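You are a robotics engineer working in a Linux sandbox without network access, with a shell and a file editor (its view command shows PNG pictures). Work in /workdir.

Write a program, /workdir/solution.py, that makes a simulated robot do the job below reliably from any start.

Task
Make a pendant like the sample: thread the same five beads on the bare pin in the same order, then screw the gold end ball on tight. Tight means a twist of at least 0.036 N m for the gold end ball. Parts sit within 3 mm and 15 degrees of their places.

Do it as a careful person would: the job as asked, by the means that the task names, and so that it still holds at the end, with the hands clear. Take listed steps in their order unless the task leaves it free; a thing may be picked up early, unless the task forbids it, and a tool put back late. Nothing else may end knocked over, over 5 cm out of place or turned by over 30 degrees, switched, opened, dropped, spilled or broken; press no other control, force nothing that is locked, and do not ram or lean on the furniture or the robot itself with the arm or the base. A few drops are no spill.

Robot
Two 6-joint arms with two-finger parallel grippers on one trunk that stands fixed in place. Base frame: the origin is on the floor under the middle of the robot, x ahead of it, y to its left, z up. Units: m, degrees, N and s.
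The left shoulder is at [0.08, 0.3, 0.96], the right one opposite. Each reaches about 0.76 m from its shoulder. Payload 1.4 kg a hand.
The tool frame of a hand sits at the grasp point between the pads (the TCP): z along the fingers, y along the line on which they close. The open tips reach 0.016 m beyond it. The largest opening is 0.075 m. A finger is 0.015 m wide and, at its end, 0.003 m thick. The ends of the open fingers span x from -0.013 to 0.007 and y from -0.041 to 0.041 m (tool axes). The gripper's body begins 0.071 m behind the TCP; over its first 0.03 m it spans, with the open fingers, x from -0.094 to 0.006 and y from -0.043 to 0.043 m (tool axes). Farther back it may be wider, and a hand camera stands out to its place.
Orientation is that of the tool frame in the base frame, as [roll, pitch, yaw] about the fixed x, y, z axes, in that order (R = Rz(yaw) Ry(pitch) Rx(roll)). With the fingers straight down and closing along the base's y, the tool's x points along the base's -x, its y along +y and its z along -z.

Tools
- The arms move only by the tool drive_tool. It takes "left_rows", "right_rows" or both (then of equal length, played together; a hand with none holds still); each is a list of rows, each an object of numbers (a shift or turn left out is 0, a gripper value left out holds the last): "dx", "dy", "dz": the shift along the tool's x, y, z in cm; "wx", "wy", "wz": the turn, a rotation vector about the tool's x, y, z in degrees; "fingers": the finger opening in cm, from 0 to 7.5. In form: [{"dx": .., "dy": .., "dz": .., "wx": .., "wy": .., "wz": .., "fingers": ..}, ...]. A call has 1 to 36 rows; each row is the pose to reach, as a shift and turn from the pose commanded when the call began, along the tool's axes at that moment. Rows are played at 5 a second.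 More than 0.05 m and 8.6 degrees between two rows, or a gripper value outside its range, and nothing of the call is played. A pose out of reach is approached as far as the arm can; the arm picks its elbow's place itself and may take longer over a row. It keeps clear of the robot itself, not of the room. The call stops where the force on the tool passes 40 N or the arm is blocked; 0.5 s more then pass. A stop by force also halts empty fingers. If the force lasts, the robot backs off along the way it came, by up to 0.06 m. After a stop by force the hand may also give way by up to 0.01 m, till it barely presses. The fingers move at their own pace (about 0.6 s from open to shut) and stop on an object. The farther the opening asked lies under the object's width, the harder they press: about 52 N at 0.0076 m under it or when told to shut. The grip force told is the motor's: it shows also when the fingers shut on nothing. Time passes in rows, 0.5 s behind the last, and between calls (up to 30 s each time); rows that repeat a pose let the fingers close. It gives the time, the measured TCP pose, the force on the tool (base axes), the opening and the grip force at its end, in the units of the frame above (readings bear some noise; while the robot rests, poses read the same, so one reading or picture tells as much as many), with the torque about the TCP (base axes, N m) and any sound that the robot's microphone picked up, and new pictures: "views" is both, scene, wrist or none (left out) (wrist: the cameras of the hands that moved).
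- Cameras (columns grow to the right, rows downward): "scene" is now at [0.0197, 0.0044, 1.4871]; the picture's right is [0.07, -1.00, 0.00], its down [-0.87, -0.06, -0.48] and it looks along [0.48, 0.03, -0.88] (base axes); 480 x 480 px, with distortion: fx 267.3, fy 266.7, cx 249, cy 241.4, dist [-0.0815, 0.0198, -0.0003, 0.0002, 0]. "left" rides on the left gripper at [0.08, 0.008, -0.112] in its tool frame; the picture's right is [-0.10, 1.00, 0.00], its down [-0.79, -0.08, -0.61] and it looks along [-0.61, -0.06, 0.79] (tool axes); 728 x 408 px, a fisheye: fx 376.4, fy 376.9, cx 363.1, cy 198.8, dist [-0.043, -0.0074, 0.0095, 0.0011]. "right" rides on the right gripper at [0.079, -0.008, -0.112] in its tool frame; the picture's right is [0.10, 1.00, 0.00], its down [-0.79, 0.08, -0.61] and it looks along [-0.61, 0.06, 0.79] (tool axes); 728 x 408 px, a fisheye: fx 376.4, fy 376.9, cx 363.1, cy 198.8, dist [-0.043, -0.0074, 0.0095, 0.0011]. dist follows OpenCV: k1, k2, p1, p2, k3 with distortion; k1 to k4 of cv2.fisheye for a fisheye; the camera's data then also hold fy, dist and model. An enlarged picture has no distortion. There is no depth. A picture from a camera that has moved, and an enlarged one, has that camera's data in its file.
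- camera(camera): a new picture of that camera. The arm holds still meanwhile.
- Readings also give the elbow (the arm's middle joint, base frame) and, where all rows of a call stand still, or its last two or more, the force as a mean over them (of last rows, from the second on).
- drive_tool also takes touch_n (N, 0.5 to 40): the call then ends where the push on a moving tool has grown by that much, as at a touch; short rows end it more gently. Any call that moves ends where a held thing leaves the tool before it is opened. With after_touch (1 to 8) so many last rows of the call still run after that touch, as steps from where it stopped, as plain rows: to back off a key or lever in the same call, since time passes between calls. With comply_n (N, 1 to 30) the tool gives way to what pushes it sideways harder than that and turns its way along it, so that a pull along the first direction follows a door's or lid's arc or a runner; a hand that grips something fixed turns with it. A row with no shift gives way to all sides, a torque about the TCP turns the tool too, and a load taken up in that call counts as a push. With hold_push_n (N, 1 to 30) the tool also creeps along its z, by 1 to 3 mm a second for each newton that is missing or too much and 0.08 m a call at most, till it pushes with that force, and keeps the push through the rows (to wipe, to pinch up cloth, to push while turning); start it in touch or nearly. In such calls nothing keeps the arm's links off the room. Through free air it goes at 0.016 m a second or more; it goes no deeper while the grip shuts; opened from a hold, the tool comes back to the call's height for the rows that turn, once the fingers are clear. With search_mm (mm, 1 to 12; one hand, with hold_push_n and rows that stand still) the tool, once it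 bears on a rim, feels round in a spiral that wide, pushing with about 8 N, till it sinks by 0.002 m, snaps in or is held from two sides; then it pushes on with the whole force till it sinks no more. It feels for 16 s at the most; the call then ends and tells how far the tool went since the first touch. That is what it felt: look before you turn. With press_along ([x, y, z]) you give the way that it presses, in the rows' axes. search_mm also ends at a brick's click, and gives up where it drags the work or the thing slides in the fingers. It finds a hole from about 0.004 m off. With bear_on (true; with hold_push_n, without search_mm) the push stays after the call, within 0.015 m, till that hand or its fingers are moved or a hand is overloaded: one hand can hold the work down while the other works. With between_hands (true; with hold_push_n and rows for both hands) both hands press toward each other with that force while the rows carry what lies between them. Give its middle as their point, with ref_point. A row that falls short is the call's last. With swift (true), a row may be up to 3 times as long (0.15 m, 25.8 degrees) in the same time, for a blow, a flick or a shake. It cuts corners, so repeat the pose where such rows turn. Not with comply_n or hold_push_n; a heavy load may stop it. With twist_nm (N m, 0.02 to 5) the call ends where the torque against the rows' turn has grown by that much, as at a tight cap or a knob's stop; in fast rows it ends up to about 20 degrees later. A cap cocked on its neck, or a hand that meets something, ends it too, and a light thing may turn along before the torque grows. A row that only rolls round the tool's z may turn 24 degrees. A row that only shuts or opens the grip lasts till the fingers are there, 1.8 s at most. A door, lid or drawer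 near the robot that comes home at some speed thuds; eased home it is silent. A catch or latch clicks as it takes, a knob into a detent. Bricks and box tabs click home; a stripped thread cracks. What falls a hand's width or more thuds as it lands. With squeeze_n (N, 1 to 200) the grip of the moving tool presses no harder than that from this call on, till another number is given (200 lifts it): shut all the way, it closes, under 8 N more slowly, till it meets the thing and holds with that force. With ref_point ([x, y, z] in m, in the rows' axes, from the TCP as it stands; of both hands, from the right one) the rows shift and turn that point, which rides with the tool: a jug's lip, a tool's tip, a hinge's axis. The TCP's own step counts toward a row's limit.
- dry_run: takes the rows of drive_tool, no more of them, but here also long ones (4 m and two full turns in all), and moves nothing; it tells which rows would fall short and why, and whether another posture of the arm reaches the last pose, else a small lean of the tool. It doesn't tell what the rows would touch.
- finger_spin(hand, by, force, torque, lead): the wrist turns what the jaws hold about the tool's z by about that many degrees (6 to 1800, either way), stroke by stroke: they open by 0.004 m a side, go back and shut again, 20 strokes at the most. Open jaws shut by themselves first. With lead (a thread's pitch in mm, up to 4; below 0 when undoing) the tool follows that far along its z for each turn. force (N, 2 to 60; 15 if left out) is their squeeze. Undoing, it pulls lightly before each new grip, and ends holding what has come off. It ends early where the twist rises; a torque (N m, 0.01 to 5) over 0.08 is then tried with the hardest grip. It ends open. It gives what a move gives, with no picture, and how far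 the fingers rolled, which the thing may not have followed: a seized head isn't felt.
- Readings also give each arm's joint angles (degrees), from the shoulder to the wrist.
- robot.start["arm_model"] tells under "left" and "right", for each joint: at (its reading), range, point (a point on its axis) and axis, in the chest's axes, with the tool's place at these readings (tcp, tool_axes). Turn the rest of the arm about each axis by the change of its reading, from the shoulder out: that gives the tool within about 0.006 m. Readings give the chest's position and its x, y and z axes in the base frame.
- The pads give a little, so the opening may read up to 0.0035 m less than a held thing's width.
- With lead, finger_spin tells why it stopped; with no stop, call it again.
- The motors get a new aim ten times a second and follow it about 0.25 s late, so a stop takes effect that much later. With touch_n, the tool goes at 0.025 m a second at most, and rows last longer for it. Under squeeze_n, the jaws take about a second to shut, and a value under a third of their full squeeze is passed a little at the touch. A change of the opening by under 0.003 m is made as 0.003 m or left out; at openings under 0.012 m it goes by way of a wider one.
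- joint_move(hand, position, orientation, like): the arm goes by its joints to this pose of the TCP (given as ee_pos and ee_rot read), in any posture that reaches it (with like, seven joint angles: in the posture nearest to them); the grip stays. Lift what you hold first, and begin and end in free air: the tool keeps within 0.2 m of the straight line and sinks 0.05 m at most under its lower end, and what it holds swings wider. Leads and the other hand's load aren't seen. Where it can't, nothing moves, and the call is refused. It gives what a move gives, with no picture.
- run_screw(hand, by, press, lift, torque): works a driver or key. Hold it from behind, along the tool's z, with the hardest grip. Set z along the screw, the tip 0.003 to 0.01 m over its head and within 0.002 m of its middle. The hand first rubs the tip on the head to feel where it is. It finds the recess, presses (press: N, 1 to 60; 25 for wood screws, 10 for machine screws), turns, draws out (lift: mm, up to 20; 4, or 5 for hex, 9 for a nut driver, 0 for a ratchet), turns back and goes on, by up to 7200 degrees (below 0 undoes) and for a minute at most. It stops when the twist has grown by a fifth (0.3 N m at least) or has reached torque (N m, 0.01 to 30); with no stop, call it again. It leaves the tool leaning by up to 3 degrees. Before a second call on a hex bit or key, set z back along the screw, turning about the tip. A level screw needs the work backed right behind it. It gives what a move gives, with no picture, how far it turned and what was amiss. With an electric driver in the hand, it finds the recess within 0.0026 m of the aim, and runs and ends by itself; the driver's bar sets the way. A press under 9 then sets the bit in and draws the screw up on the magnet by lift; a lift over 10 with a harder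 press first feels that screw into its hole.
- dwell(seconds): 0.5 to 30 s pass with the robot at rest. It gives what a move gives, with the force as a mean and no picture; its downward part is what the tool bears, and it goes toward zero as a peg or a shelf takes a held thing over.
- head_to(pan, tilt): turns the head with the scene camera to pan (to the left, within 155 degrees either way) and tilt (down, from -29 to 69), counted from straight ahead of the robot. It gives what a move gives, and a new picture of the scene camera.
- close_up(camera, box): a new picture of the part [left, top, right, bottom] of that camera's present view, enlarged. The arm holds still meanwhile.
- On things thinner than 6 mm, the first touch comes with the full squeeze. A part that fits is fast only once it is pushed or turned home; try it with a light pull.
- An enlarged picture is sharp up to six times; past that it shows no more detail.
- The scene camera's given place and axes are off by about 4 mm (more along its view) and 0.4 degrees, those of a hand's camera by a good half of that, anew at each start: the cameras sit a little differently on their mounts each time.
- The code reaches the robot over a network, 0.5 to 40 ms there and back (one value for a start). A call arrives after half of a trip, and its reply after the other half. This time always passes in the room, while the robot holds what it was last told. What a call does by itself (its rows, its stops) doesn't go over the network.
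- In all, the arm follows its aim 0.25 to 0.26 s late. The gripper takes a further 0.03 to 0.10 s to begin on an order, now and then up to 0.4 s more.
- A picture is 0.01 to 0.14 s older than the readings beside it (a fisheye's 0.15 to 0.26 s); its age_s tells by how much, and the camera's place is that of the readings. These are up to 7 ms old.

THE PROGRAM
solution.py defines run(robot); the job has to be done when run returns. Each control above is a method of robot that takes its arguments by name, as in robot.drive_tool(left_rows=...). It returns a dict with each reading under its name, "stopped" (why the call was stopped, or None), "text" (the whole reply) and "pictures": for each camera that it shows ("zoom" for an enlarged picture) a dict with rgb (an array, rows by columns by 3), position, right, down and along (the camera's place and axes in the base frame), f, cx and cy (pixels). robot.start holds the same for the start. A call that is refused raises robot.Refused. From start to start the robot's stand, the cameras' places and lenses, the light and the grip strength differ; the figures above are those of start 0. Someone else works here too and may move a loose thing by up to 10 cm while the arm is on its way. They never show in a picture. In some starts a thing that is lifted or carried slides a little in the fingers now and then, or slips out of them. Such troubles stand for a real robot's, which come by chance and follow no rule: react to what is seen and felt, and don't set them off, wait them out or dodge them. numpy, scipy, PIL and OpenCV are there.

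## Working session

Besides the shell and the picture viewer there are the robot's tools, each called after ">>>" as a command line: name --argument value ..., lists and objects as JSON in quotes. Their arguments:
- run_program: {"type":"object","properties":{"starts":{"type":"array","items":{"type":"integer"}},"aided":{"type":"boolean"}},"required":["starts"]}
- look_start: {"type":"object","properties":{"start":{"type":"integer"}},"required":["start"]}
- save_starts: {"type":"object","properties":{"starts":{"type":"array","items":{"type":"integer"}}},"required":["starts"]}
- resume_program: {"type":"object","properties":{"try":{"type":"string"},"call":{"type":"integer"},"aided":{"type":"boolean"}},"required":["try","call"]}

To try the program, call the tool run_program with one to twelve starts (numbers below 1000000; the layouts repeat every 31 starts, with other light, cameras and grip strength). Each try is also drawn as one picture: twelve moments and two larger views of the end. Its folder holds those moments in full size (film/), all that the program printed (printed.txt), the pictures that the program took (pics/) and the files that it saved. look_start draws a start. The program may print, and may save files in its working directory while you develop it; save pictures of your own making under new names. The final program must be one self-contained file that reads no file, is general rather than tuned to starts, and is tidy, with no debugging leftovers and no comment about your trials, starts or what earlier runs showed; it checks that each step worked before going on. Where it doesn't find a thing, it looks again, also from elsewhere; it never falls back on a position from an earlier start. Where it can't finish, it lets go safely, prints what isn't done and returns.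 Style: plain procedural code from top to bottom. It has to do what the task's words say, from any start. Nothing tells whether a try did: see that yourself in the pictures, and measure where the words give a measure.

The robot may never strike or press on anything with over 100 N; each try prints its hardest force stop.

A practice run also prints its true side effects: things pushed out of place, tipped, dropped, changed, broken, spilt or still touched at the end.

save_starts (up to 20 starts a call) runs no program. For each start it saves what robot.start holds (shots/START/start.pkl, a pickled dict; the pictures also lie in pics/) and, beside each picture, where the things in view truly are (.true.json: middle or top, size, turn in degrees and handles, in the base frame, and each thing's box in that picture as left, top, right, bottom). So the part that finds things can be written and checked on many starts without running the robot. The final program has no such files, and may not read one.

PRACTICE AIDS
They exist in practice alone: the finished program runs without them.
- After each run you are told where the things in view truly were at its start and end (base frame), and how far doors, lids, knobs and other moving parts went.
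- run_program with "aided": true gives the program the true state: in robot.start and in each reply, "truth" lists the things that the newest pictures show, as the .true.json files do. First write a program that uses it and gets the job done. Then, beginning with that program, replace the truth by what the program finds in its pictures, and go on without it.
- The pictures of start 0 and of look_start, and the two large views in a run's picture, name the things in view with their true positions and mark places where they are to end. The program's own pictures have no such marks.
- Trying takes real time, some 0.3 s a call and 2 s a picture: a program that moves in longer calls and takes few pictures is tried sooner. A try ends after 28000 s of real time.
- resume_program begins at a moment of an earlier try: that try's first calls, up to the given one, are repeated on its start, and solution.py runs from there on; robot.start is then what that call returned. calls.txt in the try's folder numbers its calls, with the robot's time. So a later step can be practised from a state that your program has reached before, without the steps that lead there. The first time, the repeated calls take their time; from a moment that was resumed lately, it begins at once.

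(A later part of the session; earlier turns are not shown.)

```bash
cd /workdir && cat src/c_vis.py
```

```text
# ---------------------------------------------------------------- pictures

def project(pic, points):
    d = np.asarray(points, float) - pic['position']
    depth = np.maximum(d @ pic['along'], 1e-6)
    a, b = d @ pic['right'] / depth, d @ pic['down'] / depth
    r, k, scale = np.hypot(a, b) + 1e-9, pic.get('dist'), 1
    if pic.get('model') == 'fisheye':
        t = np.arctan(r)
        scale = t * (1 + k[0] * t ** 2 + k[1] * t ** 4 + k[2] * t ** 6 + k[3] * t ** 8) / r
    elif k is not None:
        scale = 1 + k[0] * r ** 2 + k[1] * r ** 4
    return np.stack([pic['cx'] + pic['f'] * a * scale, pic['cy'] + pic.get('fy', pic['f']) * b * scale], -1)


def placed(hand, pic):
    """A hand's picture, with its camera where the arm's corrected model has it."""
    eye, tool = true_pose(hand, ARMS[hand]['eye'])
    return {**pic, 'position': eye, **{key: tool @ axis for key, axis in ARMS[hand]['view'].items()}}


def enlarge(robot, name, camera, point, radius):
    rows, columns = camera['rgb'].shape[:2]
    half = radius / np.linalg.norm(point - camera['position']) * camera['f']
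    half = int(np.clip(half, max(rows, columns) / 12, rows / 2))
    u, v = np.clip(project(camera, point), half, [columns - half, rows - half]).astype(int).tolist()
    reply = note(robot.close_up(camera=name, box=[u - half, v - half, u + half, v + half]))
    NOW['seen truth'] = reply.get('truth', [])  #D
    return reply['pictures']['zoom']


def look(robot, hand, point, radius=0.02):
    """An enlarged picture of what lies round a point, from a hand's camera."""
    return placed(hand, enlarge(robot, hand, placed(hand, ARMS[hand]['camera']), point, radius))


def view_axes(pic, point, up=UP):
    ray = unit(point - pic['position'])
    across = unit(np.cross(ray, up))
    return across, np.cross(ray, across), ray


def facing(pic, point, half, step, up=UP):
    """The picture redrawn as seen straight toward a point, at step metres a pixel there."""
    across, down, _ = view_axes(pic, point, up)
    n = int(round(half / step))
    grid = np.arange(-n, n + 1) * step
    uv = project(pic, point + grid[None, :, None] * across + grid[:, None, None] * down).astype(np.float32)
    rgb = pic['rgb'].astype(np.float32)
    shrink = step * pic['f'] / np.linalg.norm(point - pic['position'])
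    if shrink > 1.3:
        rgb = cv2.GaussianBlur(rgb, (0, 0), 0.4 * shrink)
    return np.clip(cv2.remap(rgb, uv[..., 0], uv[..., 1], cv2.INTER_CUBIC, borderMode=cv2.BORDER_REPLICATE), 0, 255)


def at_height(pic, point, height):
    """The points of the same rays that lie at a height."""
    ray = point - pic['position']
    return pic['position'] + ray * (height - pic['position'][2]) / ray[..., 2:]


def edge_maps(image, sigma, bins=24):
    """How clear an edge runs through each pixel, for each of so many directions."""
    g = cv2.GaussianBlur(np.log(image + 30), (0, 0), sigma)
    grey = g.mean(2, keepdims=True)
    g = np.concatenate([grey, 1.5 * (g - grey)], 2)
    gx, gy = cv2.Sobel(g, cv2.CV_32F, 1, 0) * sigma / 8, cv2.Sobel(g, cv2.CV_32F, 0, 1) * sigma / 8
    xx, yy, xy = (gx * gx).sum(2), (gy * gy).sum(2), (gx * gy).sum(2)
    size = np.sqrt(xx + yy) + 1e-6
    strength = size / (0.006 + np.sqrt(cv2.GaussianBlur(xx + yy, (0, 0), 3 * sigma)) + 0.5 * size)
    cos2, sin2 = (xx - yy) / size ** 2, 2 * xy / size ** 2
    return [(strength * np.maximum(cos2 * np.cos(a) + sin2 * np.sin(a), 0) ** 3).astype(np.float32)
            for a in np.arange(bins) * 2 * np.pi / bins]


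def tones(image):
    """Brightness, redness and blueness, all logarithmic."""
    g = np.log(image + 8.0)
    return np.stack([g.mean(-1), g[..., 0] - g[..., 1], g[..., 2] - g[..., 1]], -1)


def unlikeness(seen, tone):
    return np.linalg.norm((seen - tone) / [0.25, 0.09, 0.09], axis=-1)


def likeness(image, tone, step):
    """How well the best small patch near each pixel has a tone; a glint spoils only some of them."""
    size = 2 * int(2.5 * MM / step) + 1
    alike = 1 / (1 + (unlikeness(tones(cv2.medianBlur(image.astype(np.uint8), size)), tone) / 2.2) ** 4)
    return cv2.dilate(alike, cv2.getStructuringElement(cv2.MORPH_ELLIPSE, (size, size)))


def match(pic, point, outlines, search, step, scales=(1,), up=UP, tone=None, tag=None):
    """Find one of some outlines (rows of x, y, normal angle, weight) near a point.

    Gives its place, as far away as its size tells, and a score from 0 to 1.
    """
    trials = [(outline, scale) for outline in outlines for scale in scales]
    reach = max(np.abs(outline[:, :2]).max() * scale for outline, scale in trials)
    image = facing(pic, point, search + reach + 4 * step, step, up)
    distance = np.linalg.norm(point - pic['position'])
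    maps = edge_maps(image, max(1.0, 0.9 * distance / pic['f'] / step))
    n, m = len(image) // 2, int(round(search / step))
    score = np.zeros((len(trials), 2 * m + 1, 2 * m + 1), np.float32)
    for k, (outline, scale) in enumerate(trials):
        bins = np.round(outline[:, 2] / np.pi * len(maps)).astype(int) % len(maps)
        for (x, y), b, weight in zip(outline[:, :2] * scale / step + n, bins, outline[:, 3] / outline[:, 3].sum()):
            score[k] += weight * cv2.getRectSubPix(maps[b], score.shape[1:], (float(x), float(y)))
    if tone is not None:
        score *= likeness(image, tone, step)[n - m:n + m + 1, n - m:n + m + 1]
    k, i, j = np.unravel_index(score.argmax(), score.shape)
    outline, scale = trials[k]
    across, down, _ = view_axes(pic, point, up)
    seen = point + (j - m) * step * across + (i - m) * step * down
    if tag:  #D
        o = image.astype(np.uint8)[:, :, ::-1].copy()  #D
        for x in outline[:, :2] * scale / step + n + [j - m, i - m]: cv2.circle(o, tuple(np.round(x).astype(int)), 1 if n > 120 else 0, (0, 255, 255), -1)  #D
        o = cv2.resize(o, (300, 300), interpolation=cv2.INTER_AREA); cv2.putText(o, f'{len(DBG) + 1} {tag} {score.max():.2f}', (2, 14), 0, 0.5, (0, 255, 0)); keep(tag, o)  #D
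    return pic['position'] + unit(seen - pic['position']) * distance / scale, float(score.max())


def spread(share, count):
    """Scales about 1."""
    return 1 + np.linspace(-share, share, count)


def polyline(corners, spacing=0.2):
    """Outline rows along some corners (mm)."""
    rows = []
    for a, b in zip(np.array(corners[:-1], float), np.array(corners[1:], float)):
        count = max(2, int(np.linalg.norm(b - a) / spacing))
        normal = np.arctan2(a[0] - b[0], b[1] - a[1])
        rows += [[*(a + (b - a) * (i + 0.5) / count) * MM, normal, 1] for i in range(count)]
    return np.array(rows)


def rings(*radii):
    """Outline rows of circles (mm) about one middle."""
    angle = (np.arange(48) + 0.5) * 2 * np.pi / 48
    return np.vstack([np.c_[r * MM * np.cos(angle), r * MM * np.sin(angle), angle, np.ones(48)] for r in radii])


def flattened(pic, point, others):
    """Where other points appear (mm) in the view straight toward a point."""
    across, down, ray = view_axes(pic, point)
    d = np.asarray(others) - pic['position']
    return np.stack([d @ across, d @ down], -1) / (d @ ray)[..., None] * ((point - pic['position']) @ ray) / MM


def half_height(name):
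    return SHAPES[name][2] * MM


def bead_outlines(name, pic, point):
    """The silhouettes that an upright bead can show; a fluted one has several."""
    radius, half_axis, half_height = SHAPES[name]
    t = np.linspace(-1, 1, 41) * np.arcsin(half_height / half_axis)
    r, z = radius * np.cos(t), half_axis * np.sin(t)
    angle = (np.arange(96) + 0.5) * 2 * np.pi / 96
    nx, ny = np.cos(angle), np.sin(angle)
    s = unit(point - pic['position']) @ UP
    c, flat = np.sqrt(1 - s * s), np.hypot(nx, ny * s)
    i = np.argmax(flat[:, None] * r + (ny * c)[:, None] * z, 1)
    rim = np.c_[r[i] * nx / flat, r[i] * ny * s * s / flat + z[i] * c] * MM
    if name != 'silver' or c > 0.4:
        return [np.c_[rim, angle, np.ones(96)]]
    waves = [FLUTES * angle + phase for phase in np.arange(8) * np.pi / 4]
    return [np.c_[rim * (1 + FLUTE_DEPTH * np.cos(wave))[:, None], angle + FLUTES * FLUTE_DEPTH * np.sin(wave), np.ones(96)]
            for wave in waves]


def refine_bead(pic, name, point, search):
    """A bead's middle near a point, as far away as its size tells, and the score."""
    seen, _ = match(pic, point, bead_outlines(name, pic, point), search, 0.13 * MM, spread(0.03, 5))
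    return match(pic, seen, bead_outlines(name, pic, seen), 0.4 * MM, 0.05 * MM, spread(0.015, 7), tag=name)


def spot_bead(name, pic, point, search):
    """Roughly where a bead is, told from others by its tone, and the score."""
    seen, score = match(pic, point, bead_outlines(name, pic, point)[::2], search, 0.4 * MM, spread(0.04, 3), tone=TONES[name])
    return at_height(pic, seen, point[2]), score


def find_bead(pic, name, point, search):
    """A bead's middle, at the height of the point near which it is sought, and the score."""
    seen, score = refine_bead(pic, name, spot_bead(name, pic, point, search)[0], 2 * MM)
    alike = likeness(facing(pic, seen, 5 * MM, 0.5 * MM), TONES[name], 0.5 * MM)[10, 10]
    return at_height(pic, seen, point[2]), score * min(1, 2 * alike)


def find_tip(pic, tip, search):
    """The tip of the pin from above: a small flat within the rim of its cone."""
    seen, _ = match(pic, tip, [rings(PIN_FLAT, PIN_FLAT, PIN_RADIUS)], search, 0.07 * MM)
    seen, score = match(pic, seen, [rings(PIN_FLAT, PIN_FLAT, PIN_RADIUS)], 0.3 * MM, 0.04 * MM, tag='tip')
    return at_height(pic, seen, tip[2]), score


def outside(outline, *covers):
    """The rows of an outline that the hull of some others doesn't hide."""
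    hull = cv2.convexHull((np.vstack(covers)[:, :2] / MM).astype(np.float32))
    return outline[[cv2.pointPolygonTest(hull, (x, y), True) < -0.3 for x, y in outline[:, :2] / MM]]


def plate_outline(pic, top, plate, spacing):
    """The edges of a level rectangle (half length, half width, drop; mm) of a holder."""
    corners = np.array([(1, 1, -1), (1, -1, -1), (-1, -1, -1), (-1, 1, -1), (1, 1, -1)]) * plate * MM
    return polyline(flattened(pic, top, top + corners @ BOARD['axes'].T), spacing)


def spot_holder(pic, top, search, step=0.6 * MM):
    """Roughly where the middle of a holder's top is, and the score."""
    upper, lower, foot = [plate_outline(pic, top, plate, 1.5) for plate in HOLDER]
    seen, score = match(pic, top, [np.r_[upper, outside(foot, upper, lower)]], search, step, spread(0.02, 3))
    return at_height(pic, seen, top[2]), score


def crossing(sightings):
    """The point nearest to several rays, each given by the camera's place and a point on it."""
    across = [np.eye(3) - np.outer(unit(b - a), unit(b - a)) for a, b in sightings]
    return np.linalg.solve(sum(across), sum(m @ b for m, (_, b) in zip(across, sightings)))
```

```bash
cd /workdir && cat src/d_cal.py src/e_survey.py
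```

```text
# ---------------------------------------------------------------- calibration

def wake(robot):
    NOW.update(robot.start)
    for hand in OTHER:
        camera, (origin, tool) = robot.start['pictures'][hand], read_pose(hand)
        ARMS[hand] = {'model': robot.start['arm_model'][hand], 'chest': np.array(NOW['chest position']),
                      'zero': np.zeros(6), 'sightings': [], 'parked': False,
                      'camera': camera, 'eye': tool.T @ (camera['position'] - origin),
                      'view': {key: tool.T @ camera[key] for key in ('right', 'down', 'along')}}
    note(robot.start)
    for arm in ARMS.values():
        arm['aim'] = arm['q']


def calibrate_mount(robot, hand):
    """Find out from the hand's own fingertips where its camera truly sits."""
    corner, tool = true_pose(hand, PAD_CORNER)
    pic = look(robot, hand, corner, 0.028)
    gap = NOW[hand + '_opening'] + 0.5 * MM
    found = []
    for way, corners in FINGER_OUTLINES.items():
        outline = polyline(np.array(corners) * [SIDE[hand], 1])
        outline[:, 3] = 1 / (1 - outline[:, 1] / (2 * MM))
        point = corner + tool[:, 1] * way * SIDE[hand] * gap / 2
        point, _ = match(pic, point, [outline], 11 * MM, 0.15 * MM, up=-tool[:, 2])
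        point, _ = match(pic, point, [outline], 0.5 * MM, 0.04 * MM, up=-tool[:, 2], tag='tip')
        found.append(point)
    span = found[1] - found[0]
    scale = gap / np.linalg.norm(span)
    seen = pic['position'] + (np.mean(found, 0) - pic['position']) * scale
    log('mount', hand, tool.T @ (corner - seen) / MM, scale, tool.T @ span / MM)  #D
    if abs(scale - 1) > 0.14 or abs(unit(span) @ tool[:, 1]) < 0.998:
        return False
    ARMS[hand]['eye'] = ARMS[hand]['eye'] + tool.T @ (corner - seen)
    return True


def record(hand, place, pic, point, ranged=False):
    """A sighting of a known place: the joint angles, and the ray to it in the tool's axes."""
    return place, ARMS[hand]['q'], true_pose(hand)[1].T @ (point - pic['position']), ranged


def fit_zeros(hand, sightings, expected=0, leeway=5):
    """Find the joints' zero errors that make the rays meet their places. Gives each ray's miss."""
    def misfit(zero):
        rows = []
        for place, q, ray, ranged in sightings:
            eye, tool, _ = chain(hand, q + zero, ARMS[hand]['eye'])
            miss = tool.T @ (place - eye) - ray
            rows.append(miss if ranged else np.cross(miss, unit(ray)))
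        return np.r_[np.ravel(rows) / MM, (zero - expected) / leeway]
    fit = least_squares(misfit, ARMS[hand]['zero'], loss='cauchy', f_scale=2)
    ARMS[hand]['zero'] = fit.x
    misses = np.linalg.norm(fit.fun[:-6].reshape(-1, 3), axis=1) * MM
    log('zeros', hand, fit.x, (misses / MM).round(1))  #D
    return misses


def sight_beads(robot, hand):
    """Correct the arm's model by the loose parts that its camera shows."""
    arm = ARMS[hand]
    raw = note(robot.camera(camera=hand))['pictures'][hand]
    for search in (12 * MM if len(arm['sightings']) > 2 else 45 * MM, 8 * MM):
        pic, fresh = placed(hand, raw), []
        for name in [name for name in SHAPES if name in PLACES]:
            if (np.abs(project(pic, PLACES[name]) / pic['rgb'].shape[1::-1] - 0.5) < 0.47).all():
                point, score = find_bead(pic, name, PLACES[name], search)
                log('    sight', name, round(score, 2), ((point - PLACES[name]) / MM)[:2])  #D
                if score > 0.27:
                    fresh.append(record(hand, PLACES[name], pic, point))
        misses = fit_zeros(hand, fresh + arm['sightings'])
    arm['sightings'] += [sighting for sighting, miss in zip(fresh, misses) if miss < 3 * MM]


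def track_holder(hand, pic, top, search, scales=(1,)):
    """The middle of the holder's top, from those of its edges that the fingers leave in sight."""
    origin, tool = true_pose(hand, np.zeros(3))
    half = NOW[hand + '_opening'] / 2
    fingers = origin + np.array([(x, side * (half + y), z) for side in (-1, 1) for x, y, z in FINGER_HULL]) @ tool.T
    for reach, step, sizes in ((search, 0.3 * MM, (1,)), (0.8 * MM, 0.1 * MM, scales)):
        upper, lower, foot = [plate_outline(pic, top, plate, 0.5) for plate in HOLDER]
        outline = np.r_[upper, outside(foot, upper, lower)] if reach == search else upper
        outline = outside(outline, flattened(pic, top, fingers) * MM)
        if len(outline) < 30:
            return top, 0
        top, score = match(pic, top, [outline], reach, step, sizes, tag='holder')
    return top, score


def over_pin(hand, height):
    """The place of the grasp point, that high over the tip, that puts the camera right above the pin."""
    return PLACES['pin'] - 0.02 * unit(overhead(hand, PLACES['pin'])[:, 2] * [1, 1, 0]) + height * UP


def register(robot, hand):
    """Fit the arm's model to the board: to the bearings of the beads, and to the size of the holder."""
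    arm, top = ARMS[hand], PLACES['pin'] - HOLDER_TO_TIP * UP
    for shift in ((0, 0, 0), (0, 0.03, 0), (0, -0.03, 0.02), (-0.04, 0, 0.02)):
        swing(robot, hand, overhead_joints(hand, over_pin(hand, 0.05) + shift) - arm['zero'], 0.075)
        sight_beads(robot, hand)
        if len(arm['sightings']) < 4:
            continue
        glide(robot, hand, [over_pin(hand, CRUISE)], 0.03)
        pic = look(robot, hand, top, 0.036)
        seen, score = track_holder(hand, pic, top, 10 * MM, spread(0.04, 33))
        log('holder', (seen - top) / MM, round(score, 2))  #D
        if score > 0.4:
            fit_zeros(hand, arm['sightings'] + [record(hand, top, pic, seen, ranged=True)])
            return
    arm.update(sightings=[], zero=np.zeros(6))
    raise Trouble(f'the {hand} hand did not find the board')


# ---------------------------------------------------------------- the survey

def find_board(pic):
    """The purple board is the bluest wide patch before the robot; its size tells how high it lies."""
    step = 1 * MM
    x, y = np.mgrid[0.15:0.85:step, -0.6:0.6:step]
    guess = NOW['chest position'][2] - 0.15
    uv = project(pic, np.dstack([x, y, np.full_like(x, guess)])).astype(np.float32)
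    blueness = cv2.remap(tones(pic['rgb'])[..., 2].astype(np.float32), uv[..., 0], uv[..., 1], cv2.INTER_LINEAR)
    smooth = cv2.blur(blueness, (81, 81))
    i, j = np.unravel_index(smooth.argmax(), smooth.shape)
    patch = ndimage.binary_fill_holes(cv2.blur(blueness, (3, 3)) > smooth[i, j] - 0.13)
    labels = ndimage.label(cv2.morphologyEx(patch.astype(np.uint8), cv2.MORPH_OPEN, np.ones((31, 31))))[0]
    corners = cv2.boxPoints(cv2.minAreaRect(np.argwhere(labels == labels[i, j]).astype(np.float32)))
    corners = np.c_[corners * step + [x[0, 0], y[0, 0]], np.full(4, guess)]
    short, long = sorted(np.diff(corners[:3], axis=0), key=np.linalg.norm)
    scales = np.array(FELT) * 2 * MM / [np.linalg.norm(long), np.linalg.norm(short)]
    log('board', scales)  #D
    if abs(scales[0] / scales[1] - 1) > 0.08 or abs(scales[0] - 1) > 0.3:
        return False
    BOARD['middle'] = pic['position'] + (corners.mean(0) - pic['position']) * scales[0]
    BOARD['axes'] = rotation([0, 0, np.degrees(np.arctan2(long[1], long[0])) % 180])
    return True


def scan(tiles, spot, height, taken):
    """Spot a thing cell by cell over the board: the best place, with its picture, clear of some taken lines."""
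    finds = []
    for along in np.linspace(-5, 5, 6) / 6 * FELT[0] * MM:
        for across in np.linspace(-2, 2, 3) / 3 * FELT[1] * MM:
            pic = tiles[int(along > 0)]
            place, score = spot(pic, BOARD['middle'] + BOARD['axes'] @ [along, across, height], 32 * MM)
            clear = [np.linalg.norm(flattened(pic, place, np.linspace(foot, top, 12)), axis=1).min() > radius
                     for foot, top, radius in taken]
            if all(clear) and (np.abs((place - BOARD['middle']) @ BOARD['axes'][:, :2]) / MM < FELT).all():
                finds.append((score, place, pic))
    return max(finds, key=lambda find: find[0])[1:]


def map_things(tiles, loose):
    """Find the two holders and the loose parts. At first, the holder with a gold ball over it bears the sample."""
    taken, holders = [], []
    for _ in range(2):
        top, pic = scan(tiles, spot_holder, HOLDER_HEIGHT, taken)
        top, score = spot_holder(pic, top, 3 * MM, 0.2 * MM)
        log('holder', top / MM, round(score, 2))  #D
        if score < 0.3:
            return False
        tip = top + HOLDER_TO_TIP * UP
        taken += [(top - HOLDER_HEIGHT * UP, top, 28), (top, tip, 12)]
        holders.append((find_bead(pic, 'gold', tip, 5 * MM)[1], tip))
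    log('balls', np.array([h[0] for h in holders]))  #D
    (_, pin), (_, sample) = sorted(holders, key=lambda holder: holder[0])
    if (sample - pin) @ BOARD.setdefault('toward sample', sample - pin) < 0:
        pin, sample = sample, pin
    PLACES.clear()
    PLACES.update(pin=pin, sample=sample)
    for name in loose:
        place, pic = scan(tiles, partial(spot_bead, name), PEDESTAL_HEIGHT + half_height(name), taken)
        place, score = find_bead(pic, name, place, 2 * MM)
        log('survey', name, place / MM, round(score, 2))  #D
        if score > 0.3:
            PLACES[name] = place
            taken.append((place, place, 10))
            if name != 'gold':
                BOARD['tones'].setdefault(name, band_tone(pic, name, place))
    return True


def band_tone(pic, name, place):
    """The tone of that part of a bead which stays in sight with another on top of it."""
    step = 0.2 * MM
    image = facing(pic, place, 9 * MM, step)
    rim = bead_outlines(name, pic, place)[0][:, :2]
    cover = rim + (flattened(pic, place, place + 2 * half_height(name) * UP) + [0, 1]) * MM
    band = np.zeros(image.shape[:2], np.uint8)
    for corners, value in ((0.85 * rim, 1), (cover, 0)):
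        cv2.fillConvexPoly(band, np.round(corners / step + len(image) // 2).astype(np.int32), value)
    return np.median(tones(image)[band > 0], 0)


def read_stack(robot, tip):
    """The beads of a finished pendant from the bottom up, told by the tones of the loose ones."""
    pic = enlarge(robot, 'scene', BOARD['view'], tip, 0.1)
    score = find_bead(pic, 'gold', tip, 3 * MM)[1]

    @lru_cache(None)
    def difference(name, level):
        return band_tone(pic, name, tip + (level - PIN_LENGTH + half_height(name)) * UP) - BOARD['tones'][name]

    def misfit(order):
        levels = np.cumsum([0] + [2 * half_height(name) for name in order]).round(4)
        differences = np.array([difference(name, level) for name, level in zip(order, levels)])
        return unlikeness(differences, [np.clip(np.median(differences[:, 0]), -0.2, 0), 0, 0]).clip(0, 3).mean()

    order = min(permutations(BOARD['tones'], BEAD_COUNT), key=misfit, default=None)
    log('stack', round(score, 2), [(''.join(n[0] + n[2] for n in o), round(misfit(o), 2)) for o in sorted(permutations(BOARD['tones'], BEAD_COUNT), key=misfit)[:3]])  #D
    return order if order and score > 0.15 and misfit(order) < 1 else None


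def survey(robot, loose, wanted):
    """Look over the board with the head's camera, from other angles till all the wanted parts are seen."""
    for hand in OTHER:
        park(robot, hand)
    for pan, tilt in ((0, 56), (-25, 56), (25, 56), (0, 42)):
        wide = BOARD['view'] = note(robot.head_to(pan=pan, tilt=tilt))['pictures']['scene']
        if not (find_board(wide) and find_board(enlarge(robot, 'scene', wide, BOARD['middle'], 0.25))):
            continue
        half = BOARD['axes'][:, 0] * FELT[0] * MM / 2
        tiles = [enlarge(robot, 'scene', wide, BOARD['middle'] + side * half + 0.02 * UP, 0.135) for side in (-1, 1)]
        if map_things(tiles, loose) and set(wanted) <= set(PLACES):
            return
    raise Trouble('not found on the board: ' + ', '.join(name for name in ['pin', *wanted] if name not in PLACES))
```

```bash
cd /workdir && cat src/f_pick.py src/g_thread.py src/h_screw.py src/i_main.py x16.py
```

```text
# ---------------------------------------------------------------- picking

def patience(k):
    """The share of a miss to correct at the k-th try: each rest scatters, so the misses are averaged."""
    return max(0.35, 1 / (1 + 0.6 * k))


def pick(robot, hand, name):
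    """Take a part off its stand, as near its middle as may be, so that it stays upright."""
    bead = PLACES[name]
    glide(robot, hand, [above(aimed_pose(hand)[0]), above(bead), bead + 0.035 * UP], 0.03)
    bead, score = find_bead(look(robot, hand, bead, 0.03), name, bead, 15 * MM)
    log('first', name, round(score, 2), 'vs map', (bead - PLACES[name])[:2] / MM, truth_of(name))  #D
    if score < 0.3:
        raise Trouble(f'the {name} part is not where it was')
    aim, tool, heights = bead + 0.01 * UP, overhead(hand, bead), [bead[2]]
    travel(robot, hand, [(aim, tool)], pace=8 * MM)
    for k in range(-1, 25):
        settle(robot, hand, aim, tool)
        pic = look(robot, hand, bead)
        seen, score = refine_bead(pic, name, bead, 6 * MM)
        heights.append(seen[2])
        bead = at_height(pic, seen, np.mean(heights))
        miss = bead - true_pose(hand)[0]
        log('pick', name, 'miss', miss / MM, round(miss @ tool[:, 1] / MM, 2), 'score', round(score, 2), 'size', round((seen - PLACES[name])[2] / MM, 1))  #D
        if score < 0.3:
            raise Trouble(f'the {name} part is not where it was')
        slack = ((0.4 if name == 'gold' else 0.6) + 0.03 * k) * MM
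        if abs(miss @ tool[:, 1]) < slack and np.linalg.norm(miss[:2]) < 3 * slack and abs(miss[2]) < 2.5 * MM:
            break
        aim = aim + miss * patience(max(k, 0))
    else:
        raise Trouble(f'the fingers did not settle round the {name} part')
    if set_fingers(robot, hand, 0, squeeze_n=10) < 8 * MM:
        raise Trouble(f'the fingers missed the {name} part')
    place, tool = true_pose(hand)
    HELD.update(name=name, hand=hand, origin=bead, middle=GRASP + tool.T @ (bead - place), tilted_at=np.zeros(3))
    log('  gripped', HELD['middle'] / MM, truth_of(name))  #D
    del PLACES[name]
    place, tool = aimed_pose(hand)
    travel(robot, hand, [(place + 0.025 * UP, tool)], pace=4 * MM)


def watch_part(hand, pic):
    """Note where the held part sits in the fingers. If it has shifted, its upper mouth tells its tilt."""
    name = HELD['name']
    if NOW[hand + '_opening'] < 8 * MM:
        raise Trouble(f'the {name} part is not in the fingers')
    place, tool = true_pose(hand, HELD['middle'])
    seen, score = refine_bead(pic, name, place, 4 * MM)
    middle = at_height(pic, seen, place[2])
    LAST['score'], LAST['size'] = round(score, 2), (seen - place)[2] / MM  #D
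    HELD['middle'] = HELD['middle'] + tool.T @ (middle - place)
    if np.linalg.norm(HELD['middle'] - HELD['tilted_at']) > 0.8 * MM:
        top = middle + half_height(name) * UP
        if name != 'gold':
            seen, score = match(pic, top, [rings(*MOUTH_RADII)], 2.5 * MM, 0.06 * MM, tag='mouth')
            top = at_height(pic, seen, top[2])
            log('     mouth', round(score, 2), 'tilt', np.degrees((top - middle)[:2] / half_height(name)))  #D
        HELD.update(axis=tool.T @ (top - middle), tilted_at=HELD['middle'])
    HELD['mouth'] = HELD['middle'] - HELD['axis']


# ---------------------------------------------------------------- threading

def sight_pin(robot, hand):
    """From right above, with the held part beside the pin: the holder's top and the pin's tip."""
    place = over_pin(hand, 0.021)
    rise(robot, hand)
    glide(robot, hand, [above(place), place])
    pic = look(robot, hand, 0.7 * PLACES['pin'] + 0.3 * place, 0.028)
    top, score = track_holder(hand, pic, PLACES['pin'] - HOLDER_TO_TIP * UP, 12 * MM, spread(0.03, 25))
    tip, clear = find_tip(pic, top + HOLDER_TO_TIP * UP, 4 * MM)
    log('pin', HELD['name'], 'top', (top + HOLDER_TO_TIP * UP - PLACES['pin'])[:2] / MM, round(score, 2), 'z', round((top[2] + HOLDER_TO_TIP - PLACES['pin'][2]) / MM, 1), 'lean', (tip - top)[:2] / MM, round(clear, 2))  #D
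    if score < 0.4 or clear < 0.3:
        raise Trouble('the pin is not where it was')
    watch_part(hand, pic)
    return top, tip


def shoulder_drop(hand):
    """The shoulder's turn, and the hand's way, for each metre that this joint alone lowers the hand."""
    way = chain(hand, ARMS[hand]['q'], GRASP)[2][:3, 1]
    return np.array([0, -1, 0, 0, 0, 0]) / way[2], -way / way[2]


def landing(robot, hand, top, tip):
    """How high the held part's mouth is over the hidden tip, and the shift that would make it land there."""
    pic = look(robot, hand, 0.4 * top + 0.6 * tip, 0.026)
    watch_part(hand, pic)
    seen, score = track_holder(hand, pic, top, 9 * MM)
    if score < 0.4:
        raise Trouble('the pin is not where it was')
    miss = tip + at_height(pic, seen, top[2]) - top - true_pose(hand, HELD['mouth'])[0]
    log('  gap', round(-miss[2] / MM, 1), 'off', (miss + min(miss[2], 0) * shoulder_drop(hand)[1])[:2] / MM, 'lag', round((true_pose(hand)[0] - aimed_pose(hand)[0])[2] / MM, 1), 'holder', round(score, 2), (seen - top)[:2] / MM, 'held', HELD['middle'] / MM, LAST['score'], 'size', round(LAST['size'], 1), truth_of(HELD['name']))  #D
    return -miss[2], (miss + min(miss[2], 0) * shoulder_drop(hand)[1])[:2]


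def lower(robot, hand, top, tip, depth):
    """Let the part down by the shoulder alone, which strays least. Gives whether it got that deep on the pin."""
    for step in [7 * MM] + [3 * MM] * 12:
        move(robot, hand, ARMS[hand]['aim'] + np.outer((0.5, 1), step * shoulder_drop(hand)[0]))
        gap, off = landing(robot, hand, top, tip)
        if true_pose(hand)[0][2] - aimed_pose(hand)[0][2] > 11 * MM:
            return gap < -2.5 * MM
        if gap < -depth:
            return True
        if gap > -1 * MM and np.linalg.norm(off) > (1.4 if gap > 1.5 * MM else 2) * MM:
            return False
    return False


def thread(robot, hand):
    """Set the held part on the pin: a bead till it is well on, the ball till it sits."""
    depth = 0.01 if HELD['name'] == 'gold' else half_height(HELD['name']) + 2 * MM
    for _ in range(6):
        top, tip = sight_pin(robot, hand)
        aim, tool = tip + 0.011 * UP, aimed_pose(hand)[1]
        for k in range(20):
            settle(robot, hand, aim, tool, HELD['mouth'])
            gap, off = landing(robot, hand, top, tip)
            if gap < 12 * MM and np.linalg.norm(off) < (0.7 + 0.03 * k) * MM:
                break
            aim = aim + patience(k) * np.r_[off, 8.5 * MM - gap]
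        else:
            continue
        if lower(robot, hand, top, tip, depth):
            return
        log('FAILED attempt')  #D
    raise Trouble(f"the {HELD['name']} part did not go on the pin")


def release(robot, hand, level):
    """Let the part go, and see that it sits on the pin with its middle that high over the tip."""
    name = HELD['name']
    set_fingers(robot, hand, 0.028)
    HELD.clear()
    rise(robot, hand)
    expected = PLACES['pin'] + level * UP
    seen, score = find_bead(look(robot, hand, expected), name, expected, 8 * MM)
    log('RESULT', name, truth_of(name), round(score, 2), (seen - expected)[:2] / MM)  #D
    if score < 0.25:
        raise Trouble(f'the {name} part did not stay on the pin')


# ---------------------------------------------------------------- screwing

def sight_ball(robot, hand, ball, search):
    """Look at the ball on the pin from the side. Gives the picture and the point of the ray to it."""
    pic = look(robot, hand, ball)
    seen, score = match(pic, ball, bead_outlines('gold', pic, ball), search, 0.2 * MM, spread(0.04, 5))
    seen, score = match(pic, seen, bead_outlines('gold', pic, seen), 0.6 * MM, 0.08 * MM, spread(0.03, 7), tag='ball')
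    log('   ball', round(score, 2), np.array(view_axes(pic, ball)) @ (seen - ball) / MM, truth_of('gold'), truth_of('bare'))  #D
    if score < 0.25:
        raise Trouble('the gold ball is not on the pin')
    return pic, pic['position'] + unit(seen - pic['position']) * np.linalg.norm(ball - pic['position'])


def face_ball(robot, hand, ball, yaw):
    """Change to the posture that can turn about the pin, and fit the arm's model to it."""
    zero, sightings = ARMS[hand]['zero'], []
    swing(robot, hand, joints_for(hand, ball + 0.06 * UP, attitude(yaw), SIDE_JOINTS, GRASP) - zero, 0.04)
    for turn, height in ((0, 0.02), (STROKE, 0.012), (-STROKE, 0.012), (0, 0.012)):
        travel(robot, hand, [(ball + height * UP, attitude(yaw + turn))])
        settle(robot, hand, *aimed_pose(hand))
        sightings.append(record(hand, ball, *sight_ball(robot, hand, ball, 15 * MM)))
        fit_zeros(hand, sightings, zero, 1)


def stroke(robot, hand, ball, yaw, aim, squeeze):
    """Grip the ball, turn it clockwise and let go. Gives the aim for the next grip and the twist that was felt."""
    tool = attitude(yaw + STROKE)
    travel(robot, hand, [(aim, tool)], 0.026)
    for k in range(12):
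        settle(robot, hand, aim, tool)
        miss = sight_ball(robot, hand, ball, 6 * MM)[1] - true_pose(hand, BALL_GRASP)[0]
        log('   miss', miss / MM, round(miss @ tool[:, 1] / MM, 1))  #D
        aim = aim + 0.5 * miss
        if np.linalg.norm(miss[:2]) < (1.5 + 0.1 * k) * MM and abs(miss[2]) < 2.5 * MM:
            break
    if set_fingers(robot, hand, 0, squeeze_n=squeeze) < 8 * MM:
        raise Trouble('the fingers missed the gold ball')
    twists = []
    for turn in np.linspace(STROKE, -STROKE, 5)[1:]:
        travel(robot, hand, [(aim - 5 * MM * UP, attitude(yaw + turn))], pace=2 * MM)
        twists.append(NOW[hand + '_moment'][2])
    log('twist', squeeze, twists, NOW[hand + '_wrist_force'], (true_pose(hand, BALL_GRASP)[0] - ball) / MM)  #D
    set_fingers(robot, hand, 0.026)
    return aim, np.mean(twists)


def screw(robot, hand):
    """Turn the ball stroke by stroke, till the fingers slip on it at several times the twist asked for."""
    ball = PLACES['pin'] + 1 * MM * UP
    yaw = heading(hand, ball)
    face_ball(robot, hand, ball, yaw)
    aim, twists = ball, []
    for k in range(40):
        aim, twist = stroke(robot, hand, ball, yaw, aim, 10 if k < 4 else 25)
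        twists.append(twist)
        log('STROKE', k, round(twist, 3))  #D
        if k > 5 and min(twists[-2:]) > np.median(twists[:-2]) + 0.05:
            return
    raise Trouble('the gold ball did not come tight')


# ---------------------------------------------------------------- the job

def prepare(robot):
    wake(robot)
    for hand in OTHER:
        place, tool = true_pose(hand)
        travel(robot, hand, [(place + 0.09 * UP, tool)], 0.034)
        calibrated = calibrate_mount(robot, hand)
        park(robot, hand)
        if not (calibrated or calibrate_mount(robot, hand)):
            raise Trouble(f'the {hand} camera does not show its fingertips')


def read_sample(robot):
    for _ in range(3):
        survey(robot, SHAPES, ['gold'])
        order = read_stack(robot, PLACES['sample'])
        if order:
            return list(order)
    raise Trouble('the beads of the sample could not be told')


def bring_hand(robot, name):
    """Bring in the hand that holds a part, or else the one that has to stretch least for it."""
    def ease(hand):
        elbows = [overhead_joints(hand, above(place))[2] for place in (PLACES['pin'], PLACES.get(name, PLACES['pin']))]
        return min(elbows) + 0.2 * max(elbows)
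    hand = HELD['hand'] if HELD else max(OTHER, key=ease)
    log('HAND', name, hand)  #D
    park(robot, OTHER[hand])
    arm = ARMS[hand]
    if arm['parked']:
        arm['parked'] = False
        if arm['sightings']:
            swing(robot, hand, overhead_joints(hand, over_pin(hand, 0.05)) - arm['zero'])
        else:
            register(robot, hand)
    return hand


def add_part(robot, name, threaded):
    """Put a part on the pin, over those that are threaded. After a mishap, look at the board anew."""
    level = BALL_SEAT if name == 'gold' else 2 * sum(map(half_height, threaded)) + half_height(name) - PIN_LENGTH
    for attempt in range(4):
        try:
            if attempt or name not in PLACES:
                survey(robot, [part for part in SHAPES if part not in threaded + [HELD.get('name')]], [] if HELD else [name])
            hand = bring_hand(robot, name)
            if not HELD:
                pick(robot, hand, name)
            thread(robot, hand)
            release(robot, hand, level)
            return hand
        except Trouble as trouble:
            print(f'{trouble}; looking again')
            log('TROUBLE', trouble)  #D
            if HELD and NOW[HELD['hand'] + '_opening'] < 8 * MM:
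                HELD.clear()
    raise Trouble(f'the {name} part could not be put on the pin')


def let_go(robot):
    """Set a held part down where it came from, and take the hands away."""
    for hand in OTHER:
        try:
            if HELD.get('hand') == hand:
                rise(robot, hand)
                ARMS[hand]['parked'] = False
                swing(robot, hand, overhead_joints(hand, above(HELD['origin'])) - ARMS[hand]['zero'])
                glide(robot, hand, [HELD['origin']])
            set_fingers(robot, hand, 0.03)
            park(robot, hand)
        except (Trouble, robot.Refused) as trouble:
            print(f'the {hand} hand could not be taken away: {trouble}')


def run(robot):
    order, threaded = None, []
    try:
        prepare(robot)
        order = read_sample(robot)
        LAST['pin'] = true_pin(robot); log('map error', (PLACES['pin'] - LAST['pin']) / MM)  #D
        for name in order:
            add_part(robot, name, threaded)
            threaded.append(name)
        hand = add_part(robot, 'gold', threaded)
        store('placed', hand=hand)  #D
        screw(robot, hand)
        survey(robot, [], [])
        if list(read_stack(robot, PLACES['pin']) or []) != order:
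            raise Trouble('the pendant does not look like the sample')
        print('Done:', ', '.join(order), 'and the gold ball, screwed tight.')
    except (Trouble, robot.Refused) as trouble:
        let_go(robot)
        print(f'Not done: {trouble}. Beads of the sample: {order}; on the pin: {threaded}; the ball is not known to be tight.')cat: x16.py: No such file or directory
```

```bash
cd /workdir && cat mk.sh src/x16.py summ.py sizes.py ed.py mont.py off.py; grep -n "" runs/036_start7/dbg.txt | sed -n '/HAND gold/,$p' | cut -c1-260 | head -90
```

```text
#!/bin/bash
cd /workdir/src && cat [a-i]_*.py "$@" > ../solution.py && cd .. && python3 -m py_compile solution.py
def truth_of(name):
    for t in NOW.get('seen truth') or []:
        if name in t['name']: return ((np.array(t['centre'])-LAST['pin'])/MM).round().astype(int).tolist(),t.get('tilt')
def store(name,**k):
    pickle.dump((ARMS,PLACES,BOARD,LAST,k),open(name+'.pkl','wb')); log('STORED',name)
def true_pin(robot):
    T={t['name']:np.array(t['centre']) for t in robot.start.get('truth',[])}
    if 'sample pendant' in T: return np.r_[T['sample pendant'][:2]-[0.05,-0.135],0.896]
    return np.r_[(PLACES['pin'][:2]/0.025).round()*0.025,0.896]
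import sys,re,glob
import numpy as np
def nums(s): return [float(x) for x in re.findall(r'-?\d+\.?\d*',s)]
for d in sorted(glob.glob('/workdir/runs/'+sys.argv[1]+'*')):
    print(d[14:])
    L=open(d+'/dbg.txt').read().split('\n'); cur=None
    for l in L:
        w=l[7:].strip()
        if w.startswith(('stack','holder [')) and len(sys.argv)>2 and 'holder' not in w[:6]: print('  ',w.replace('np.float64',''))
        if w.startswith('HAND'): cur=dict(name=w[5:],picks=0,gaps=[],err=[],fail=0,hs=[],pin='',tilt='')
        if not cur: continue
        if w.startswith('pick'): cur['picks']+=1; cur['size']=nums(w)[-1]
        if w.startswith('gripped'): cur['grip']=w[8:].split(']')[0]+'] t'+w.split(',')[-1][:-1].strip()
        if w.startswith('pin '): cur['pin']='z'+w.split(' z ')[1].split()[0]+' '+w.split()[-1]
        if w.startswith('mouth'): cur['tilt']=w.split()[1]+'/'+str(round(np.hypot(*nums(w.split('tilt')[1]))))
        if w.startswith('FAILED'): cur['fail']+=1
        if w.startswith('gap'):
            g=nums(w)[0]; cur['gaps'].append(g); cur['hs'].append(nums(w.split('holder')[1])[0])
            m=re.search(r'\(\[(.*)\], (.*)\)',w)
            hh={'gre':5.5,'pin':5.5,'sil':4.5,'bla':4.5,'whi':6.5,'gol':6.5}[cur['name'][:3]]
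            if m: cur['err'].append(g-(nums(m.group(1))[2]-hh)); cur['tt']=m.group(2)
        if w.startswith('RESULT'):
            print(f"  {cur['name']:13s} picks {cur['picks']:2d} size {cur['size']:4.1f} grip {cur['grip']:28s} tilt {cur['tilt']:8s} pin {cur['pin']:11s} looks {len(cur['gaps']):2d} fails {cur['fail']} end {cur['gaps'][-1]:5.1f} gaperr {np.mean(cur['err'] or [np.nan]):4.1f} holder>={min(cur['hs']):.2f} {w.split(' ',2)[2]}")
import sys,re,glob
import numpy as np
def nums(s): return [float(x) for x in re.findall(r'-?\d+\.?\d*',s)]
R={}
for pat in sys.argv[1:]:
  for d in sorted(glob.glob('/workdir/runs/'+pat+'*')):
    for blk in open(d+'/dbg.txt').read().split('HAND ')[1:]:
        n=blk.split()[0]; L=[l[7:].strip() for l in blk.split('RESULT')[0].split('\n')]
        hh={'gre':5.5,'pin':5.5,'sil':4.5,'bla':4.5,'whi':6.5,'gol':6.5}[n[:3]]
        ps=[nums(l)[-1] for l in L if l.startswith('pick')][1:]
        G=[l for l in L if l.startswith('gap') and '([' in l and 'size' in l and nums(l)[0]>0]
        if not G: continue
        err=np.mean([nums(l)[0]-(nums(l.split('([')[1])[2]-hh) for l in G]); hs=[nums(l.split('size')[1])[0] for l in G]
        z=[float(l.split(' z ')[1].split()[0]) for l in L if l.startswith('pin ')][0]
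        R.setdefault(n,[]).append((err,np.mean(ps),np.std(ps),np.mean(hs),np.std(hs),z))
for n,v in R.items():
    v=np.array(v); print(n,len(v),'err',v[:,0].round(1),'| +pick size',(v[:,0]+v[:,1]).round(1),'| +hand size',(v[:,0]+v[:,3]).round(1),'| -z',(v[:,0]+v[:,3]-v[:,5]).round(1))
def sub(f,a,b):
    s=open('/workdir/src/'+f).read(); assert s.count(a)==1,(f,a,s.count(a)); open('/workdir/src/'+f,'w').write(s.replace(a,b))
import sys,cv2,numpy as np
def mont(files,cols,out,scale=1.0,label=False):
    ims=[cv2.imread(f) if isinstance(f,str) else f for f in files]
    ims=[cv2.resize(i,None,fx=scale,fy=scale,interpolation=cv2.INTER_AREA) if scale!=1 else i for i in ims]
    h=max(i.shape[0] for i in ims); w=max(i.shape[1] for i in ims)
    rows=(len(ims)+cols-1)//cols
    M=np.zeros((rows*h,cols*w,3),np.uint8)
    for k,i in enumerate(ims):
        M[k//cols*h:k//cols*h+i.shape[0],k%cols*w:k%cols*w+i.shape[1]]=i
        if isinstance(files[k],str): cv2.putText(M,files[k].split('/')[-1][:-4],(k%cols*w+3,k//cols*h+12),0,0.4,(0,255,255),1)
    cv2.imwrite(out,M)
if __name__=='__main__':
    mont(sys.argv[3:],int(sys.argv[1]),'/tmp/m.png',float(sys.argv[2]))
import os,sys,glob,json,shutil
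sys.path.insert(0,'/workdir')
from vis0 import load,pixel_ray
from mont import mont
shutil.rmtree('/tmp/off',ignore_errors=True); os.makedirs('/tmp/off'); os.chdir('/tmp/off')
exec(''.join(open('/workdir/src/'+f).read() for f in sorted(os.listdir('/workdir/src')) if f[1]=='_' and f[0]<'x'))
def show(cols,scale,pat='*'): mont([cv2.imread(f) for f in sorted(glob.glob(f'/tmp/off/d*{pat}.jpg'))],cols,'/tmp/m.png',scale)
def zoom(f):
    d=json.load(open(f[:-3]+'json')); d={k:(np.array(v) if isinstance(v,list) else v) for k,v in d.items()}; d['rgb']=cv2.imread(f)[:,:,::-1]; return d
180: 369.3 HAND gold right
181: 388.6 first gold 0.75 vs map [ 1.52 -1.99] ([-50, -155, -70], 0)
182: 392.9 pick gold miss [ -0.71   1.85 -11.03] -1.11 score 0.75 size -3.7
183: 395.8 pick gold miss [-0.51  0.35 -1.82] 0.01 score 0.77 size -3.9
184: 398.3    fingers right 0 0.013 13.8  []
185: 398.3   gripped [-1.38 -0.07 11.36] ([-50, -155, -70], 0)
186: 406.4 pin gold top [-0.94  0.92] 0.7 z -2.9 lean [-0.29  1.05] 0.7
187: 409.5   gap 10.9 off [2.   1.79] lag -0.1 holder 0.76 [0.39 0.41] held [-1.32  0.09 11.39] 0.58 size -1.4 ([-1, -1, 15], 1)
188: 412.5   gap 6.7 off [ 0.35 -1.3 ] lag -1.9 holder 0.78 [ 1.21 -0.28] held [-1.32  0.09 11.39] 0.6 size -1.5 ([0, 2, 11], 0)
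189: 415.5   gap 8.5 off [-0.66 -1.14] lag -1.2 holder 0.75 [0.87 0.09] held [-1.32  0.09 11.39] 0.61 size -1.5 ([1, 2, 13], 0)
190: 418.5   gap 8.0 off [0.68 0.1 ] lag -1.7 holder 0.78 [ 1.81 -0.75] held [-1.32  0.09 11.39] 0.58 size -1.5 ([0, 0, 12], 0)
191: 419.9   gap 6.4 off [ 0.38 -0.09] lag 3.7 holder 0.77 [0.45 0.45] held [-1.32  0.09 11.39] 0.58 size -1.5 ([0, 0, 11], 0)
192: 421.2   gap 5.0 off [ 0.27 -0.03] lag 5.3 holder 0.79 [ 1.09 -0.11] held [-1.32  0.09 11.39] 0.59 size -1.5 ([0, 0, 10], 1)
193: 422.5   gap 2.9 off [ 0.15 -0.11] lag 6.2 holder 0.73 [ 1.   -0.32] held [-1.28  0.07 11.41] 0.58 size -1.5 ([0, 0, 8], 1)
194: 423.9   gap -1.3 off [1.49 1.29] lag 5.1 holder 0.78 [1.34 0.56] held [-1.32  0.1  11.39] 0.59 size -1.4 ([-1, -1, 3], 1)
195: 425.5   gap -2.3 off [0.59 0.76] lag 7.1 holder 0.76 [ 0.9 -0.1] held [-1.36  0.12 11.37] 0.59 size -1.4 ([0, -1, 2], 1)
196: 426.9   gap -2.0 off [0.54 0.62] lag 10.4 holder 0.79 [ 1.3  -0.04] held [-1.36  0.12 11.37] 0.59 size -1.4 ([0, -1, 2], 1)
197: 428.3   gap -2.4 off [-0.3   0.58] lag 13.1 holder 0.74 [ 1.3  -0.11] held [-1.36  0.12 11.37] 0.58 size -1.4 ([1, -1, 2], 1)
198: 428.3 FAILED attempt
199: 432.0 pin gold top [-0.51  1.18] 0.73 z -2.3 lean [ 1.78 -2.03] 0.18
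200: 432.0 TROUBLE the pin is not where it was
201: 441.4 board [1.01 1.  ]
202: 441.4 board [1.01 1.01]
203: 441.4 holder [521.21   6.28 833.39] 0.81
204: 441.4 holder [ 570.85 -127.86  833.39] 0.69
205: 441.4 balls [0.01 0.47]
206: 441.4 survey blue [476.77 115.87 824.89] 0.68
207: 441.4 survey red [472.04 -58.62 823.89] 0.66
208: 441.4 HAND gold right
209: 457.1 pin gold top [-0.57  1.  ] 0.73 z -2.3 lean [ 1.59 -2.12] 0.17
210: 457.1 TROUBLE the pin is not where it was
211: 466.2 board [1.01 1.01]
212: 466.2 board [1.01 1.01]
213: 466.2 holder [521.21   6.28 833.39] 0.81
214: 466.2 holder [ 570.85 -127.86  833.39] 0.69
215: 466.2 balls [0.01 0.48]
216: 466.2 survey blue [476.77 115.87 824.89] 0.68
217: 466.2 survey red [472.08 -58.62 823.89] 0.66
218: 466.2 HAND gold right
219: 480.0 pin gold top [-0.65  1.11] 0.72 z -1.7 lean [-0.19 -2.01] 0.17
220: 480.0 TROUBLE the pin is not where it was
221: 489.3 board [1.01 1.01]
222: 489.3 board [1.01 1.01]
223: 489.3 holder [521.21   6.28 833.39] 0.81
224: 489.3 holder [ 570.85 -127.86  833.39] 0.69
225: 489.3 balls [0.01 0.47]
226: 489.3 survey blue [476.77 115.87 824.89] 0.68
227: 489.3 survey red [472.04 -58.62 823.89] 0.67
228: 489.3 HAND gold right
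229: 503.5 pin gold top [-0.23  1.02] 0.73 z -2.3 lean [-0.44 -2.07] 0.18
230: 503.5 TROUBLE the pin is not where it was
231: 505.2    fingers left 0.03 0.0307 0.0  []
232: 513.6    fingers right 0.03 0.0303 0.0  []
```

```bash
cd /workdir && tail -30 runs/036_start4/dbg.txt | cut -c1-260; cat runs/036_start4/printed.txt; ls runs/036_start7 | tail -40
```

```text
 202.7   gap 1.1 off [-0.17 -0.19] lag 3.2 holder 0.74 [0.2  1.61] held [1.82 0.3  8.85] 0.43 size -2.3 ([1, 0, 7], 1)
 204.0   gap -1.6 off [-0.02 -0.13] lag 3.5 holder 0.75 [0.19 1.51] held [1.8  0.33 8.84] 0.43 size -2.3 ([0, 0, 4], 1)
 205.3   gap -5.3 off [ 0.43 -0.01] lag 2.9 holder 0.74 [0.33 1.82] held [ 1.81 -0.07  8.83] 0.5 size -2.3 ([0, 0, 0], 1)
 206.8   gap -9.0 off [1.65 1.18] lag 2.2 holder 0.77 [-0.16  2.48] held [1.8  0.32 8.85] 0.42 size -2.2 ([-1, -1, -4], 2)
 208.5    fingers right 0.028 0.0275 0.0  []
 210.4 RESULT white ([0, 0, -34], 0) 0.65 [ 1.69 -1.74]
 210.4 HAND pink right
 214.3 first pink 0.8 vs map [ 1.06 -1.13] ([30, 155, -72], 0)
 218.6 pick pink miss [ 3.74  3.75 -5.53] -4.83 score 0.78 size 2.0
 221.3 pick pink miss [-0.75 -1.84  0.7 ] 1.99 score 0.74 size 2.5
 224.0 pick pink miss [-1.03 -0.55 -4.57] 0.88 score 0.77 size 2.2
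 226.7 pick pink miss [0.88 1.19 4.82] -1.42 score 0.8 size 2.5
 229.4 pick pink miss [-0.57 -0.56 -1.08] 0.72 score 0.78 size 2.6
 232.1 pick pink miss [-0.81 -1.39 -1.52] 1.59 score 0.78 size 1.9
 234.8 pick pink miss [-0.53  1.7   0.53] -1.4 score 0.79 size 2.0
 237.6 pick pink miss [-1.75 -2.23 -2.47] 2.7 score 0.74 size 1.8
 240.3 pick pink miss [3.13 0.16 5.44] -1.25 score 0.81 size 1.9
 243.0 pick pink miss [1.57 0.96 3.94] -1.45 score 0.8 size 2.7
 245.7 pick pink miss [-1.65 -2.34 -1.62] 2.77 score 0.74 size 2.1
 248.5 pick pink miss [-0.54  0.95  3.1 ] -0.7 score 0.79 size 2.1
 251.2 pick pink miss [-0.99 -1.35 -5.02] 1.61 score 0.76 size 2.6
 253.9 pick pink miss [1.16 2.31 1.58] -2.57 score 0.8 size 2.1
 256.7 pick pink miss [ 0.97 -0.27  1.13] -0.08 score 0.79 size 2.1
 259.0    fingers right 0 0.0146 12.1  []
 259.0   gripped [ 1.38 -0.36 10.15] ([30, 155, -72], 0)
 261.1 TROUBLE the right hand does not reach that far
 261.1 TROUBLE the right hand does not reach that far
 261.1 TROUBLE the right hand does not reach that far
 261.1 TROUBLE the right hand does not reach that far
 262.3    fingers left 0.03 0.0299 0.3  []
the right hand does not reach that far; looking again
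the right hand does not reach that far; looking again
the right hand does not reach that far; looking again
the right hand does not reach that far; looking again
the right hand could not be taken away: the right hand does not reach that far
Not done: the pink part could not be put on the pin. Beads of the sample: ['green', 'silver', 'white', 'pink', 'black']; on the pin: ['green', 'silver', 'white']; the ball is not known to be tight.
d327_holder.jpg
d328_gold.jpg
d329_holder.jpg
d330_holder.jpg
d331_gold.jpg
d332_holder.jpg
d333_holder.jpg
d334_gold.jpg
d335_holder.jpg
d336_holder.jpg
d337_holder.jpg
d338_holder.jpg
d339_tip.jpg
d340_gold.jpg
d341_gold.jpg
d342_blue.jpg
d343_red.jpg
d344_holder.jpg
d345_holder.jpg
d346_tip.jpg
d347_gold.jpg
d348_gold.jpg
d349_blue.jpg
d350_red.jpg
d351_holder.jpg
d352_holder.jpg
d353_tip.jpg
d354_gold.jpg
d355_gold.jpg
d356_blue.jpg
d357_red.jpg
d358_holder.jpg
d359_holder.jpg
d360_tip.jpg
dbg.txt
film
film.png
pics
printed.txt
solution.py
```

```bash
cd /workdir && cat runs/036_start7/printed.txt; python3 mont.py 5 1 runs/036_start7/d33{3,4,6,7,8,9}_*.jpg runs/036_start7/d34{0,1,5,6}_*.jpg; ls runs/036_start7/film runs/036_start7/pics | tail -30
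```

```text
the pin is not where it was; looking again
the pin is not where it was; looking again
the pin is not where it was; looking again
the pin is not where it was; looking again
Not done: the gold part could not be put on the pin. Beads of the sample: ['green', 'silver', 'white', 'pink', 'black']; on the pin: ['green', 'silver', 'white', 'pink', 'black']; the ball is not known to be tight.
328_scene.json
328_scene.png
329_zoom.json
329_zoom.png
330_zoom.json
330_zoom.png
331_zoom.json
331_zoom.png
335_zoom.json
335_zoom.png
339_scene.json
339_scene.png
340_zoom.json
340_zoom.png
341_zoom.json
341_zoom.png
342_zoom.json
342_zoom.png
346_zoom.json
346_zoom.png
349_scene.json
349_scene.png
350_zoom.json
350_zoom.png
351_zoom.json
351_zoom.png
352_zoom.json
352_zoom.png
356_zoom.json
356_zoom.png
```

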